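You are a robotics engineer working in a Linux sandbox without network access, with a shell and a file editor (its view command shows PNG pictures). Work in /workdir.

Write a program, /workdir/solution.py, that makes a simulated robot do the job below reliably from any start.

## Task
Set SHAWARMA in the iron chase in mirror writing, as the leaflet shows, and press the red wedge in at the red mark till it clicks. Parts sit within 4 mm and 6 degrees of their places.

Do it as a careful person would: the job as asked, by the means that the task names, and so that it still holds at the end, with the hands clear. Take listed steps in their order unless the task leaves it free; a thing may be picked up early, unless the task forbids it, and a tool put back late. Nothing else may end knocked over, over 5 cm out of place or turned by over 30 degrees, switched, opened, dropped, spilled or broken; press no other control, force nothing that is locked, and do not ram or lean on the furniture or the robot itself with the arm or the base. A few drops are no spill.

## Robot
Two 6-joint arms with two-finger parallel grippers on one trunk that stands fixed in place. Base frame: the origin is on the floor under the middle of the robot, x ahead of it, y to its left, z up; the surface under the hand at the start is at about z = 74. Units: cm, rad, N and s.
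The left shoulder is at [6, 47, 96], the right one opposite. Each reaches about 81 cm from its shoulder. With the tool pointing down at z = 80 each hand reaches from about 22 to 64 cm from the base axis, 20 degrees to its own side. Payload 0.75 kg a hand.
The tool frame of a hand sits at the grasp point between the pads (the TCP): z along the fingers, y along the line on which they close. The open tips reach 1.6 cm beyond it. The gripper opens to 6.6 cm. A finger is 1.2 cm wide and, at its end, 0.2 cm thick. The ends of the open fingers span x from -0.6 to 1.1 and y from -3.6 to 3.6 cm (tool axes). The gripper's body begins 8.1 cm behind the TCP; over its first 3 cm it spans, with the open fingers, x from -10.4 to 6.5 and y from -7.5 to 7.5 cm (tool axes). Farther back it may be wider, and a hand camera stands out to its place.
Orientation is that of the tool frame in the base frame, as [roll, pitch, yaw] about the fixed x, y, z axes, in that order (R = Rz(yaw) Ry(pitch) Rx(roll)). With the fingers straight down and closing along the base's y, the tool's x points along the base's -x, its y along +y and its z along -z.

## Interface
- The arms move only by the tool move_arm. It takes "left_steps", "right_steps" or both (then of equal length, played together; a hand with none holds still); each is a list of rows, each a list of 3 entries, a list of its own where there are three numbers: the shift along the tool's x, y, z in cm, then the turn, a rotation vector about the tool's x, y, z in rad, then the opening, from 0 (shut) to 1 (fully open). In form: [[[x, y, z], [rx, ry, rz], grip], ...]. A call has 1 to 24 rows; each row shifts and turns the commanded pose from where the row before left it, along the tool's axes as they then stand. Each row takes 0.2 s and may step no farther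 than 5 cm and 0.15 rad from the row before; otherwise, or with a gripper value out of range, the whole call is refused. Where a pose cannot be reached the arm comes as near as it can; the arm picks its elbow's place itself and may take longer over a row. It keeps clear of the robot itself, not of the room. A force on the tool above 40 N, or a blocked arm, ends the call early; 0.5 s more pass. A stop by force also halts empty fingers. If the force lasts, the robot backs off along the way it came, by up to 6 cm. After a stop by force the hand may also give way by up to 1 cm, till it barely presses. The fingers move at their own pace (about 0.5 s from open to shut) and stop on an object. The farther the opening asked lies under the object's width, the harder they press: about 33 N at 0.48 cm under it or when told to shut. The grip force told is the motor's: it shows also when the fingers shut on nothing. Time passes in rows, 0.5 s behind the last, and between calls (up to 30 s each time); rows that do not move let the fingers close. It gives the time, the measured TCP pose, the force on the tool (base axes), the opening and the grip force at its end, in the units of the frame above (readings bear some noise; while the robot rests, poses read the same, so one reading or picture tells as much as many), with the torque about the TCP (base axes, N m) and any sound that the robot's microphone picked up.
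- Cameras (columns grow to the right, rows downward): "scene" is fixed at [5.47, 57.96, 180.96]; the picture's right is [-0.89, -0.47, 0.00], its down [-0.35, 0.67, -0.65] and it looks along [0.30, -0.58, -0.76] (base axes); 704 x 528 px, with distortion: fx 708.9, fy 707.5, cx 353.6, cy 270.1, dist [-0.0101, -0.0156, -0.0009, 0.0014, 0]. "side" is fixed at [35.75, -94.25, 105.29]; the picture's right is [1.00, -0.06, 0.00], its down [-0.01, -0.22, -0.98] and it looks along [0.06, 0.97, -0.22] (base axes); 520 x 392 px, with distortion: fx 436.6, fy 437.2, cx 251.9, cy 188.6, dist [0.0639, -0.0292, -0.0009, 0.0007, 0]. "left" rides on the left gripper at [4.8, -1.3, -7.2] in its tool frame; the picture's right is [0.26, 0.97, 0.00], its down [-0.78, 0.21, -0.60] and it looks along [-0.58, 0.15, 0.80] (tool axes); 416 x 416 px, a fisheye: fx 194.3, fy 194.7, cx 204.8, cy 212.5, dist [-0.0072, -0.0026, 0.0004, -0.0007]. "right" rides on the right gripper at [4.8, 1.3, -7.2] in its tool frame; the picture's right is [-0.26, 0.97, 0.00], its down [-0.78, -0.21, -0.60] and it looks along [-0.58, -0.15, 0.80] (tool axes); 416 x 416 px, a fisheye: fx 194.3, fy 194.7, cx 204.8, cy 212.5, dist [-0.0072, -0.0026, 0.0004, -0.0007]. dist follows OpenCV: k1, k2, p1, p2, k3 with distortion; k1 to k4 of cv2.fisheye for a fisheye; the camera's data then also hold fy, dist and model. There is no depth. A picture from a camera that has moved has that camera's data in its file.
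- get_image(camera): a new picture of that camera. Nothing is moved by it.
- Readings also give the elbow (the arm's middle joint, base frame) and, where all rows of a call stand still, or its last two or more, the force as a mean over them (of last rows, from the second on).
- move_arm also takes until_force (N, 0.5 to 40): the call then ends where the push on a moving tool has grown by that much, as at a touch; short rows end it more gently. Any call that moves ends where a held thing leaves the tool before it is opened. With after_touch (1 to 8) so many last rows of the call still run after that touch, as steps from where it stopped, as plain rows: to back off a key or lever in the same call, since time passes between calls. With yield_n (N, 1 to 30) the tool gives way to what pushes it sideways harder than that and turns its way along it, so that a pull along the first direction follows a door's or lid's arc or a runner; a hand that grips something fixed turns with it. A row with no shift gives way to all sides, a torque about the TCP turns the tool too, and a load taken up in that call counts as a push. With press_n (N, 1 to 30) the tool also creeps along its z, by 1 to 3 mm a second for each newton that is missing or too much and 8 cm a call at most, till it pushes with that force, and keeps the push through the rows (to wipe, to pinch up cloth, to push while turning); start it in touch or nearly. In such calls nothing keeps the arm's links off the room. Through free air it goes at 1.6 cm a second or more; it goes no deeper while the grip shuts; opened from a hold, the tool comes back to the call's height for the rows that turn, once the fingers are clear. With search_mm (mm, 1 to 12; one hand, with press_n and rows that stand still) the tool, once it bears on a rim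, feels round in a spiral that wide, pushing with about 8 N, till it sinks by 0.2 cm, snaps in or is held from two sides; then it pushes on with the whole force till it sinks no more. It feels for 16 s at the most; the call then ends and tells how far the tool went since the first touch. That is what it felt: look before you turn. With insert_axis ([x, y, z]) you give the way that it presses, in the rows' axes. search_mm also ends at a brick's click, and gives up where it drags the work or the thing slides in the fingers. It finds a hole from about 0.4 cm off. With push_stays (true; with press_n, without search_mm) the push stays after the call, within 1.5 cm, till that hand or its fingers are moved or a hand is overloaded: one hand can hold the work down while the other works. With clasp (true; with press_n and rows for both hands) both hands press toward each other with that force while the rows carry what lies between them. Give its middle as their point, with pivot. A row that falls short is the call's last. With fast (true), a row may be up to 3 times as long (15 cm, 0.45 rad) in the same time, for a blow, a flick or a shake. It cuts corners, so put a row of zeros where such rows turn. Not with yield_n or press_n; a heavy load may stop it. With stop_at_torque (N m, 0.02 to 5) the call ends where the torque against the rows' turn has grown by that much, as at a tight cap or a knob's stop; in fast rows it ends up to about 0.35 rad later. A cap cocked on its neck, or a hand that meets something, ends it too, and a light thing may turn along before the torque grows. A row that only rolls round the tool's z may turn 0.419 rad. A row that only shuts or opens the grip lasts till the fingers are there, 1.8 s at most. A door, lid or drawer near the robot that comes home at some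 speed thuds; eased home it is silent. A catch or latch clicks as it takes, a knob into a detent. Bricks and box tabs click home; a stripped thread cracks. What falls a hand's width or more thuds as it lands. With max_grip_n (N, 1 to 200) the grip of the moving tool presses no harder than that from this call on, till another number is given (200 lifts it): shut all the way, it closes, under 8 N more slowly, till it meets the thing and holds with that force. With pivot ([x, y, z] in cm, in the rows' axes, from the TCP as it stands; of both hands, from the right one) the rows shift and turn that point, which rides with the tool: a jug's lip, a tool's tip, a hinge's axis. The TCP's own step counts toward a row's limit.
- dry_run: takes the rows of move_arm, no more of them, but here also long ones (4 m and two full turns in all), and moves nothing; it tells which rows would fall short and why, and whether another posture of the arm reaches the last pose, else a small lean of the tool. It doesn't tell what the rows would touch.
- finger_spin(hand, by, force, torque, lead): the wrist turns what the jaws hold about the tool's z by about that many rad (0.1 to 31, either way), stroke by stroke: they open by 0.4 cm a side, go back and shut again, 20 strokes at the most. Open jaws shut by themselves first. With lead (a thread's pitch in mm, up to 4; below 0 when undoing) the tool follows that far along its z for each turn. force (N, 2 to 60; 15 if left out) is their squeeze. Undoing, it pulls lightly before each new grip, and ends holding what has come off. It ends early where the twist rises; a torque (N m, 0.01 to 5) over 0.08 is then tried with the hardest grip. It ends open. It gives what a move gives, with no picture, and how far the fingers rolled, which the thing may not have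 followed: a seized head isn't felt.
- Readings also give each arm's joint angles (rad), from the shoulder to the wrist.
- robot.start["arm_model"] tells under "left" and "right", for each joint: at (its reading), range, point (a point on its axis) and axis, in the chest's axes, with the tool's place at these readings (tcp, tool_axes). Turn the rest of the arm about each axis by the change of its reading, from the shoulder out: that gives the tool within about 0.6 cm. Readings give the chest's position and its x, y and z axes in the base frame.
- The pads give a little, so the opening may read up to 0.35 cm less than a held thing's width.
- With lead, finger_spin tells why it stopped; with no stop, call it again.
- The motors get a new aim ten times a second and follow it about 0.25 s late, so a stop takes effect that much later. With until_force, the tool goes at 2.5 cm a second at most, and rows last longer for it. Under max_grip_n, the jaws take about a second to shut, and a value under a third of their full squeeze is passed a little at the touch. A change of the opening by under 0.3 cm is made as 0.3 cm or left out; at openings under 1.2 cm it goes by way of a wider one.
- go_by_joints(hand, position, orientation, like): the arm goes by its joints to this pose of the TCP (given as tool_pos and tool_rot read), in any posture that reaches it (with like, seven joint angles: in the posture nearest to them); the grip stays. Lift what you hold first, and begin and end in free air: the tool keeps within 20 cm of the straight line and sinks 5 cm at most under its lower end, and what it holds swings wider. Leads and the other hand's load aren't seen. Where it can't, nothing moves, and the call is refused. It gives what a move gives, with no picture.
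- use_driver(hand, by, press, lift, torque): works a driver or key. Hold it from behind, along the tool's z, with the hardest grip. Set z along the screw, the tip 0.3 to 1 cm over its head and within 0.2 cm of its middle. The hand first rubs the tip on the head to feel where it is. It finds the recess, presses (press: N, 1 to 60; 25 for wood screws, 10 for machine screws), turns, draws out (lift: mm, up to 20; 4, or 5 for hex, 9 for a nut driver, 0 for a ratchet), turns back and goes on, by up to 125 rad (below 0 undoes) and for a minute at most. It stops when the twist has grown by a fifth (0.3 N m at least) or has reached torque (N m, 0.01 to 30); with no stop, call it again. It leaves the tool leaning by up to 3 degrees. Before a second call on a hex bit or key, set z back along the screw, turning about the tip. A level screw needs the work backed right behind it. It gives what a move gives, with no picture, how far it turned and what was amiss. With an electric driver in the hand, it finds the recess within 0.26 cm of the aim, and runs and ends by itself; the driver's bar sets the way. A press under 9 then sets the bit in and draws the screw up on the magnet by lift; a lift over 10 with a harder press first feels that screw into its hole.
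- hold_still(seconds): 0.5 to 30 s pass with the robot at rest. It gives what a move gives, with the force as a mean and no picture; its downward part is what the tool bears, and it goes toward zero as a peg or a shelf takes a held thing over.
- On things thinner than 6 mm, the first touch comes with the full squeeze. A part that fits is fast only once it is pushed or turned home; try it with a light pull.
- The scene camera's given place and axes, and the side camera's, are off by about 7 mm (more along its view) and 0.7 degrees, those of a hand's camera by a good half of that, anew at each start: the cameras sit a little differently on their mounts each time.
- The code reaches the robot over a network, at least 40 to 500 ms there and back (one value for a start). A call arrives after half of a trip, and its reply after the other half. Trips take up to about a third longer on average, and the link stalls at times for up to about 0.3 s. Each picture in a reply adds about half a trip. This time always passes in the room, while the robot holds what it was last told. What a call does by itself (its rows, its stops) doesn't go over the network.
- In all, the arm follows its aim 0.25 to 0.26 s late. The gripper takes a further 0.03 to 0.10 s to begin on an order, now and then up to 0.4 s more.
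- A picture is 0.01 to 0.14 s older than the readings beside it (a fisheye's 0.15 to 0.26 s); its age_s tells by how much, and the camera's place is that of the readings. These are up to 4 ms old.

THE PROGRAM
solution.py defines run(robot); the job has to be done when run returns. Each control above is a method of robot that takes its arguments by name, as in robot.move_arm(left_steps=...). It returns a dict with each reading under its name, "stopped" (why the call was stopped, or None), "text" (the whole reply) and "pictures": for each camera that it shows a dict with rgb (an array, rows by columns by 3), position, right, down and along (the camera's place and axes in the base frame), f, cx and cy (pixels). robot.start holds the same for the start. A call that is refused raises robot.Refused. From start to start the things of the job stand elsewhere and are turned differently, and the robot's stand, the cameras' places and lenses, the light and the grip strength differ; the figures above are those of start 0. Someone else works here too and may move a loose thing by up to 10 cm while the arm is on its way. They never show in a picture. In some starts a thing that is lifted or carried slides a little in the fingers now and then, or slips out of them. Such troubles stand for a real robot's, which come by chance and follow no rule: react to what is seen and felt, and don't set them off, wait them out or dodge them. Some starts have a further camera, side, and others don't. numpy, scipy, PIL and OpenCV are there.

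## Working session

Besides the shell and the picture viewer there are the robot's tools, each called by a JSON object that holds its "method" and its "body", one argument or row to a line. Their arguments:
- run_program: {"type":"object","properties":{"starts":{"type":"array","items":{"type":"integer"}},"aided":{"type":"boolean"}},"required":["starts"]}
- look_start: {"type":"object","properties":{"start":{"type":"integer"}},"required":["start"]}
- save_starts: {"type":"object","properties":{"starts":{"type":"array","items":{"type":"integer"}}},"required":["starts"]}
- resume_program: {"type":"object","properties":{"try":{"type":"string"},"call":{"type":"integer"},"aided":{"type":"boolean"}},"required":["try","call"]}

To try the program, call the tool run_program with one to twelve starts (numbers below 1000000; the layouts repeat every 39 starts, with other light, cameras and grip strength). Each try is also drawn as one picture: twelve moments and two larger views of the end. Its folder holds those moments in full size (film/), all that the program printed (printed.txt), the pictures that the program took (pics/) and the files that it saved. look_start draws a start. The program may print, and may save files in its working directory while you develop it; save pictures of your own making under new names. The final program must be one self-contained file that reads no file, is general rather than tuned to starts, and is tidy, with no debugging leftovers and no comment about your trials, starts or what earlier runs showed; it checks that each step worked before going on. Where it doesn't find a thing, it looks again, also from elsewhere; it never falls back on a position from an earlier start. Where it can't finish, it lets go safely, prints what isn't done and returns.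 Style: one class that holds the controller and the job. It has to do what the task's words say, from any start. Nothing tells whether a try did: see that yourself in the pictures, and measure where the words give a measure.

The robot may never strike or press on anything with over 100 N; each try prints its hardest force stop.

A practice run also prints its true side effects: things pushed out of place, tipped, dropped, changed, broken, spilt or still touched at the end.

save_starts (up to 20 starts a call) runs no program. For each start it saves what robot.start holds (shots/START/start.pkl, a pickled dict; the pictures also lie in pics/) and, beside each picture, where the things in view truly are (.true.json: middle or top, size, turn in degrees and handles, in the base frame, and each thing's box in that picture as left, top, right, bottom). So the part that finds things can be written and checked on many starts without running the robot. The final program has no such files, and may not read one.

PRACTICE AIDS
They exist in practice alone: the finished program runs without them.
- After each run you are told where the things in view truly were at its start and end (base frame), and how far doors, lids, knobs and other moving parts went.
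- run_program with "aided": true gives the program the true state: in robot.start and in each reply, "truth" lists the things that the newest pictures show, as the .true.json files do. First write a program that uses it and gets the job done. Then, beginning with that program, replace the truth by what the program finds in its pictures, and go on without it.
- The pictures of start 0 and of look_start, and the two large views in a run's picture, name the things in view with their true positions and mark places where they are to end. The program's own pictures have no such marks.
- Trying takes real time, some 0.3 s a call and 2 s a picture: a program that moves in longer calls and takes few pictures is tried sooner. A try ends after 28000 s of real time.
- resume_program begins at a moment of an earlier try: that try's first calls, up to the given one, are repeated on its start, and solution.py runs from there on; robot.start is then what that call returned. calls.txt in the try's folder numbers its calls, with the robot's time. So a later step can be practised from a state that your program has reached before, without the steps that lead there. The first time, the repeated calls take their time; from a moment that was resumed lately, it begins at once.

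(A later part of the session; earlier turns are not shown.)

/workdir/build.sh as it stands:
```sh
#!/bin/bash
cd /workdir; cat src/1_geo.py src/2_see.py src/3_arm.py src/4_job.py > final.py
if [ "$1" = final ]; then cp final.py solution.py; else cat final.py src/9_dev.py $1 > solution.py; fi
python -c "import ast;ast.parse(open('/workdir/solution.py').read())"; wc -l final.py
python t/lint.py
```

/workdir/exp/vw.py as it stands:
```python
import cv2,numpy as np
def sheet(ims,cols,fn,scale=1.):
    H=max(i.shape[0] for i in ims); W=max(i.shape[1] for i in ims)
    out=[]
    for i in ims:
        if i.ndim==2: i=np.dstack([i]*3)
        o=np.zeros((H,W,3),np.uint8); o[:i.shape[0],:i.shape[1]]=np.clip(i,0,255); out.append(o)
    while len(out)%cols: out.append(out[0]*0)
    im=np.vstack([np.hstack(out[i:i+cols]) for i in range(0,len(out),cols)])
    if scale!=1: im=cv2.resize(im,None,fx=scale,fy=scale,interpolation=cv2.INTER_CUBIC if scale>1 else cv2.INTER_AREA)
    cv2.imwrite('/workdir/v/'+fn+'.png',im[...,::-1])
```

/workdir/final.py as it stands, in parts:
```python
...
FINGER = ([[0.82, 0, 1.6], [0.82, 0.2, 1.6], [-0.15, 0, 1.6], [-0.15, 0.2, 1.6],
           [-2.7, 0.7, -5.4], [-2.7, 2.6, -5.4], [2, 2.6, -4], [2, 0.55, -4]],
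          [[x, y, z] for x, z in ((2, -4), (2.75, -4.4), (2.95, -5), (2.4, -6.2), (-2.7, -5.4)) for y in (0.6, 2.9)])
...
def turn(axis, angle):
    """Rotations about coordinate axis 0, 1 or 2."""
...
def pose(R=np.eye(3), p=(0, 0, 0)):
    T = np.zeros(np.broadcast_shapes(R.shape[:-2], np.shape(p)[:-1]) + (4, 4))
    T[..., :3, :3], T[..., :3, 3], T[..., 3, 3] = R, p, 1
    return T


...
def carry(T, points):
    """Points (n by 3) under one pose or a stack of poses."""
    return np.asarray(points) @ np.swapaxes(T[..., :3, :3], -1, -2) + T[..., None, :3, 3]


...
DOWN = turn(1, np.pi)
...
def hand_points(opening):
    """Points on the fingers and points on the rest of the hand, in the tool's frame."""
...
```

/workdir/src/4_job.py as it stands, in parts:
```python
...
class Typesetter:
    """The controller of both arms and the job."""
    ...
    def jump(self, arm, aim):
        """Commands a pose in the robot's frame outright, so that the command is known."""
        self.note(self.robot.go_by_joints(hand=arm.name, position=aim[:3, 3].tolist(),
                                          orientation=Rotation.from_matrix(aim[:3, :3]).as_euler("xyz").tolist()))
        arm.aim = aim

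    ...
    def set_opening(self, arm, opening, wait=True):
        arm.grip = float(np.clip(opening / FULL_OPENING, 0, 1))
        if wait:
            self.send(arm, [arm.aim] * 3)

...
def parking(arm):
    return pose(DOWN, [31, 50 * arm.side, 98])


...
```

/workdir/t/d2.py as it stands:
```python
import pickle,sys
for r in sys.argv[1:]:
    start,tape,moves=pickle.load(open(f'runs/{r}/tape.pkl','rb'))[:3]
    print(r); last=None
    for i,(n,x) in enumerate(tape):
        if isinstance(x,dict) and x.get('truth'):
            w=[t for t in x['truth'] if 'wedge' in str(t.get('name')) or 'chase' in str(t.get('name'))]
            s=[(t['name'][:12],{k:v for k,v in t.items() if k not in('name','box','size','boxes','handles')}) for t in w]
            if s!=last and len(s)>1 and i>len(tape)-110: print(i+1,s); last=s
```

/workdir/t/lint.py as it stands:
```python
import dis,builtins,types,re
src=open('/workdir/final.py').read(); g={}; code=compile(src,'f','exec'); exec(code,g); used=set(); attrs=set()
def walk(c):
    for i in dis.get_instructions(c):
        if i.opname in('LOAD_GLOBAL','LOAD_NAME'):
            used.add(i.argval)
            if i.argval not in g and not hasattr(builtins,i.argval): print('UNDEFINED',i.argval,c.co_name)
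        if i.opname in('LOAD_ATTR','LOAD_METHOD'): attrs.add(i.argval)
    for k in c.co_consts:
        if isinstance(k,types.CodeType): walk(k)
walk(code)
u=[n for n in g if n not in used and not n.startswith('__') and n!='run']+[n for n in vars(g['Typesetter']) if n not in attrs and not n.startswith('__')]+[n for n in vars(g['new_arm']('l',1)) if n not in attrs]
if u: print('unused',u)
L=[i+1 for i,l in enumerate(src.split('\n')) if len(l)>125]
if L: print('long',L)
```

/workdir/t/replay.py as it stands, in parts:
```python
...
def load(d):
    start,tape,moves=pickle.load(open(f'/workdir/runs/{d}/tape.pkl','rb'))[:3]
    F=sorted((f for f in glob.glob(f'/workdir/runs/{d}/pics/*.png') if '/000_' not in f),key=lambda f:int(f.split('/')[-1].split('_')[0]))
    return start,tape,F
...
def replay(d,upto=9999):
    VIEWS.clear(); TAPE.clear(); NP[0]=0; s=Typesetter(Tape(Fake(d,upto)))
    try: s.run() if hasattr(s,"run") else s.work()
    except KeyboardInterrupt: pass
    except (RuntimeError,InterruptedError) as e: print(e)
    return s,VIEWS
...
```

View /workdir/v/s.png

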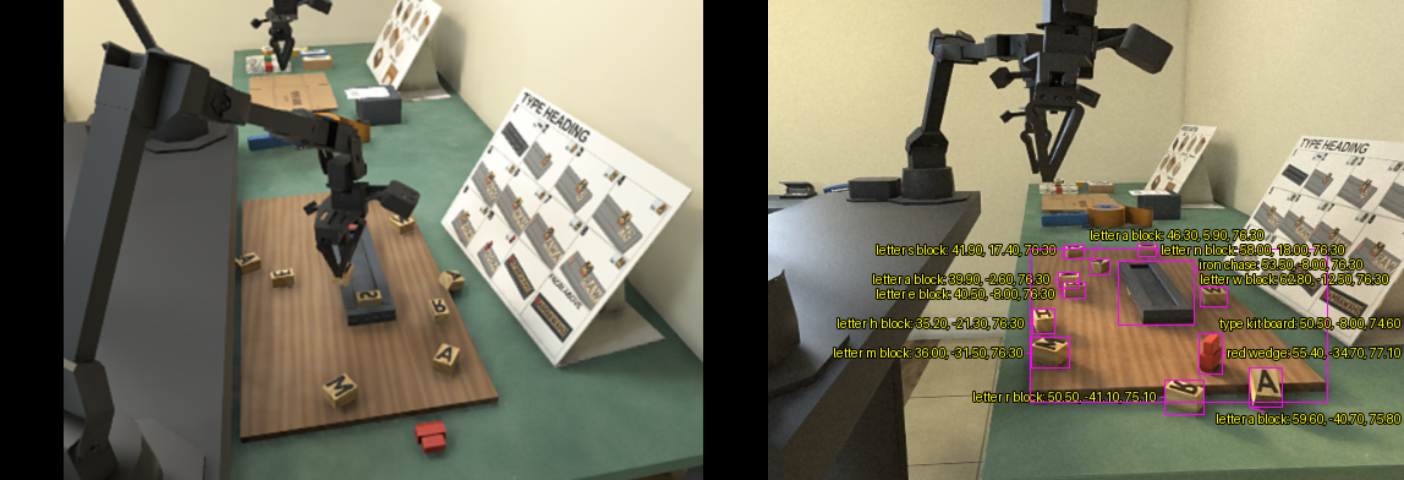

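```bash
cd /workdir && cat > t/d4.py <<'E'
exec(open('t/replay.py').read())
start,tape,F=load('016_start31')
lower, upper = np.array(FINGER[0][:4]), np.array(FINGER[0])[[7, 6, 4, 5]]
for c in (154,156,157,160,170,173,176,184,201):
    r=tape[c-1][1]; T=pose(Rotation.from_euler('xyz',r['left_tool_rot']).as_matrix(),r['left_tool_pos'])
    f=np.vstack([lower + s * (upper - lower) for s in np.linspace(0,1,30)]+[FINGER[1]]) + Y * r['left_opening'] / 2; f=np.vstack([f,f*[1,-1,1]])
    P=carry(T,f); B=carry(T,hand_points(r['left_opening'])[1]); B=B[B[:,0]<19]
    print(c,r['left_opening'],np.array([P[(P[:,2]>zb)&(P[:,2]<85),0].min() for zb in (78,79,80,81,82,83)]),B[B[:,2].argmin()] if len(B) else '')
for run,cs in (('016_start10',(54,56,57,58,59)),('016_start31',(41,43,44,45))):
  start,tape,F=load(run)
  for c in cs:
    r=tape[c-1][1]; print(c,r['left_tool_pos'],r['left_ft_force'],r['left_joint angles'],[(t['name'][7],t['centre'],t['tilt'],t['yaw']) for t in r.get('truth',[]) if t['name'][:8] ==('letter h' if '10' in run else 'letter s')])
E
python t/d4.py;  python t/d2.py 016_start31 | cut -c1-110 | tail -8; grep -h "sweep" runs/01[56]*/log.txt | cut -c1-140 | tail -22
```

```text
154 3.68 [18.48 18.48 18.48 18.48 18.48 18.48] [17.68  9.78 91.38]
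156 3.68 [18.03 18.03 18.03 18.03 18.03 18.03] [17.41 10.06 89.21]
157 3.68 [17.96 17.96 17.96 17.96 17.96 17.96] [17.37 10.1  89.15]
160 4.76 [17.52 17.52 17.52 17.52 17.52 17.52] [17.2  10.51 90.31]
170 3.68 [18.37 18.37 18.37 18.37 18.37 18.37] [17.58  9.78 91.65]
173 3.68 [17.73 17.73 17.73 17.73 17.73 17.73] [17.21 10.33 88.9 ]
176 4.78 [17.62 17.62 17.62 17.62 17.62 17.62] [17.35 10.48 89.21]
184 6.58 [17.75 17.75 17.75 17.75 17.76 17.86] [17.81  8.57 88.91]
201 6.58 [17.56 17.56 17.56 17.56 17.56 17.56] [16.5   8.69 93.53]
54 [43.44, -4.36, 82.42] [-5.9, 6.5, -1.0] [0.838, 0.895, 0.0, 1.037, 0.459, 0.826, 2.152] [('h', [43.4, -5.3, 81.0], 0, -90.0)]
56 [43.6, -4.42, 78.98] [8.9, -9.6, 0.2] [0.826, 0.939, 0.0, 1.1, 0.599, 0.703, 1.998] [('h', [43.5, -5.5, 77.7], 4, -90.0)]
57 [43.62, -5.09, 79.03] [-13.3, 16.6, 7.0] [0.833, 0.963, 0.0, 1.047, 0.569, 0.731, 2.042] [('h', [43.5, -6.1, 77.7], 3, -90.0)]
58 [43.63, -5.12, 79.03] [0.4, 0.6, 4.1] [0.834, 0.965, 0.0, 1.038, 0.562, 0.74, 2.049] [('h', [43.6, -6.1, 77.7], 3, -90.0)]
59 [43.8, -5.31, 85.2] [-7.8, 7.3, -1.9] [0.834, 0.862, 0.0, 1.031, 0.52, 0.812, 2.119] [('h', [43.8, -6.4, 83.8], 4, -90.0)]
41 [38.36, -11.08, 80.75] [7.5, -10.7, -0.2] [0.956, 0.988, 0.0, 0.958, 0.565, 0.723, 2.208] [('s', [38.7, -12.4, 80.5], 0, -90.0)]
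43 [38.12, -11.38, 78.04] [-5.9, 7.0, -0.2] [0.963, 1.047, 0.0, 0.929, 0.572, 0.703, 2.199] [('s', [38.5, -12.7, 77.8], 1, -90.0)]
44 [38.21, -12.03, 77.87] [-7.3, 9.8, 3.2] [0.969, 1.086, 0.0, 0.852, 0.534, 0.744, 2.239] [('s', [38.5, -13.4, 77.6], 1, -90.0)]
45 [38.55, -12.4, 84.29] [3.2, -3.5, -2.5] [0.969, 0.979, 0.0, 0.85, 0.492, 0.803, 2.302] [('s', [38.8, -13.7, 84.1], 1, -90.0)]
360 [('red wedge', {'centre': [38.4, 7.4, 81.7], 'yaw': 90.0, 'tilt': 0, 'foot_top_z': [79.8, 83.6]}), ('iron 
362 [('red wedge', {'centre': [38.4, 7.5, 79.0], 'yaw': 90.0, 'tilt': 9, 'foot_top_z': [77.0, 81.0]}), ('iron 
363 [('red wedge', {'centre': [38.5, 7.3, 78.4], 'yaw': 90.0, 'tilt': 0, 'foot_top_z': [76.5, 80.3]}), ('iron 
374 [('red wedge', {'centre': [38.5, 7.2, 78.4], 'yaw': 90.0, 'tilt': 0, 'foot_top_z': [76.5, 80.3]}), ('iron 
376 [('red wedge', {'centre': [38.5, 7.2, 78.4], 'yaw': 90.0, 'tilt': 1, 'foot_top_z': [76.5, 80.3]}), ('iron 
377 [('red wedge', {'centre': [38.5, 7.2, 78.4], 'yaw': 90.0, 'tilt': 0, 'foot_top_z': [76.5, 80.3]}), ('iron 
379 [('red wedge', {'centre': [38.5, 7.2, 78.3], 'yaw': 90.0, 'tilt': 1, 'foot_top_z': [76.4, 80.2]}), ('iron 
380 [('red wedge', {'centre': [38.5, 7.2, 78.3], 'yaw': 90.0, 'tilt': 0, 'foot_top_z': [76.4, 80.2]}), ('iron 
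[53|16]   sweep [0.18 0.18 1.12] -> [-0.08  0.28  0.31] z 2.32 [-6.8 -3.   0.1] reach 52.3
[222|58]   sweep [0.27 0.33 1.19] -> [-0.01  0.38  0.36] z 2.36 [-4.  -1.6 -0.6] reach 58.6
[288|71]   sweep [0.17 0.25 0.86] -> [0.21 0.27 0.85] z 3.14 [-7.6 -9.5  3.3] reach 55.7
```

```bash
cd /workdir && cat > /tmp/extra.py <<'E'

def work(s):
    L = s.arms[0]; s.jump(s.arms[1], parking(s.arms[1])); s.arms[1].parked = True
    for tilt, yaw, grip in ((0, 0, 0.7), (0.7, 0, 0.7), (0.7, 1.57, 0.7), (0, 1.57, 0.7), (0.7, 1.57, 0.3), (0, 3.0, 0.7)):
        R = turn(1, tilt) @ turn(2, yaw) @ DOWN
        s.jump(L, pose(R, [36, 5, 92])); s.set_opening(L, grip * 6.6); out = []
        for z in (76, 78, 80, 82, 84, 86, 88):
            lo, hi = 12, 32
            for _ in range(7):
                x = (lo + hi) / 2
                r = s.robot.dry_run(left_steps=[[(R.T @ [0, 0, z - 92]).tolist(), [0, 0, 0], grip], [(R.T @ [x - 36, 0, 0]).tolist(), [0, 0, 0], grip]])
                if 'body' in r['text']: lo = x
                else: hi = x
            F, B = (carry(pose(R, [hi, 5, z]), p) for p in hand_points(L.opening)); B = B[B[:, 2] < 85.5]; F = F[F[:, 2] < 85.5]
            out.append(f"z{z}: {hi:.1f} f{F[:,0].min(initial=99):.1f} b{B[:,0].min(initial=99):.1f}")
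        print(tilt, yaw, grip, ' | '.join(out))
    L.parked = True
Typesetter.work = work
E
./build.sh /tmp/extra.py
```

```text
1359 final.py
unused ['least_squares', 'force']
long [436, 857, 1072, 1232]
```

{"method": "run_program", "body": {
  "starts": [0],
  "aided": true
}}

```text
start 0: the program ran to its end; ended at 11 s after 55 calls; force stops 0; side effects: none; picture: runs/017_start0/film.png
truly, at the start (base frame, cm): letter s block middle [41.9, 17.4, 76.3], turned -65.0 degrees; letter h block middle [35.2, -21.3, 76.3], turned 10.0 degrees; letter a block middle [59.6, -40.7, 75.8], turned -12.0 degrees; letter w block middle [62.8, -12.5, 76.3], turned 0.0 degrees; letter a block middle [39.9, -2.6, 76.3], turned -97.0 degrees; letter r block middle [50.5, -41.1, 75.1], turned -126.0 degrees; letter m block middle [36.0, -31.5, 76.3], turned 55.0 degrees; letter a block middle [46.3, 5.9, 76.3], turned -34.0 degrees; red wedge middle [55.4, -34.7, 77.1], turned 142.0 degrees; letter e block middle [40.5, -8.0, 76.3], turned -85.0 degrees; type kit board middle [50.5, -8.0, 74.6], turned -90.0 degrees; iron chase middle [53.5, -8.0, 76.3], turned -90.0 degrees; letter n block middle [58.0, 18.0, 76.3], turned -97.0 degrees
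truly, at the end (base frame, cm): letter s block middle [41.9, 17.4, 76.3], turned -65.0 degrees; letter h block middle [35.2, -21.3, 76.3], turned 10.0 degrees; letter a block middle [59.6, -40.7, 75.8], turned -12.0 degrees; letter w block middle [62.8, -12.5, 76.3], turned 0.0 degrees; letter a block middle [39.9, -2.6, 76.3], turned -97.0 degrees; letter r block middle [50.5, -41.1, 75.1], turned -126.0 degrees; letter m block middle [36.0, -31.5, 76.3], turned 55.0 degrees; letter a block middle [46.3, 5.9, 76.3], turned -34.0 degrees; red wedge middle [55.4, -34.7, 77.1], turned 142.0 degrees; letter e block middle [40.5, -8.0, 76.3], turned -85.0 degrees; type kit board middle [50.5, -8.0, 74.6], turned -90.0 degrees; iron chase middle [53.5, -8.0, 76.3], turned -90.0 degrees; letter n block middle [58.0, 18.0, 76.3], turned -97.0 degrees
0 0 0.7 z76: 23.6 f21.6 b17.1 | z78: 20.4 f18.4 b13.9 | z80: 19.5 f17.5 b16.5 | z82: 19.0 f17.4 b99.0 | z84: 18.6 f17.3 b99.0 | z86: 12.2 f11.2 b99.0 | z88: 12.2 f99.0 b99.0
Stopped, as it found no way there; nothing moved. Not done: S, H, A, W, A, R, M, A, wedge, the press on the wedge.
n height_map(others, self.chase, self.leaflet, robot_frame(arm))
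  File "solution.py", line 733, in height_map
    depth, across = np.moveaxis((cells - leaflet[:2, 3]) @ leaflet[:2, :2], -1, 0)
                                         ~~~~~~~^^^^^^^
TypeError: 'NoneType' object is not subscriptable
```

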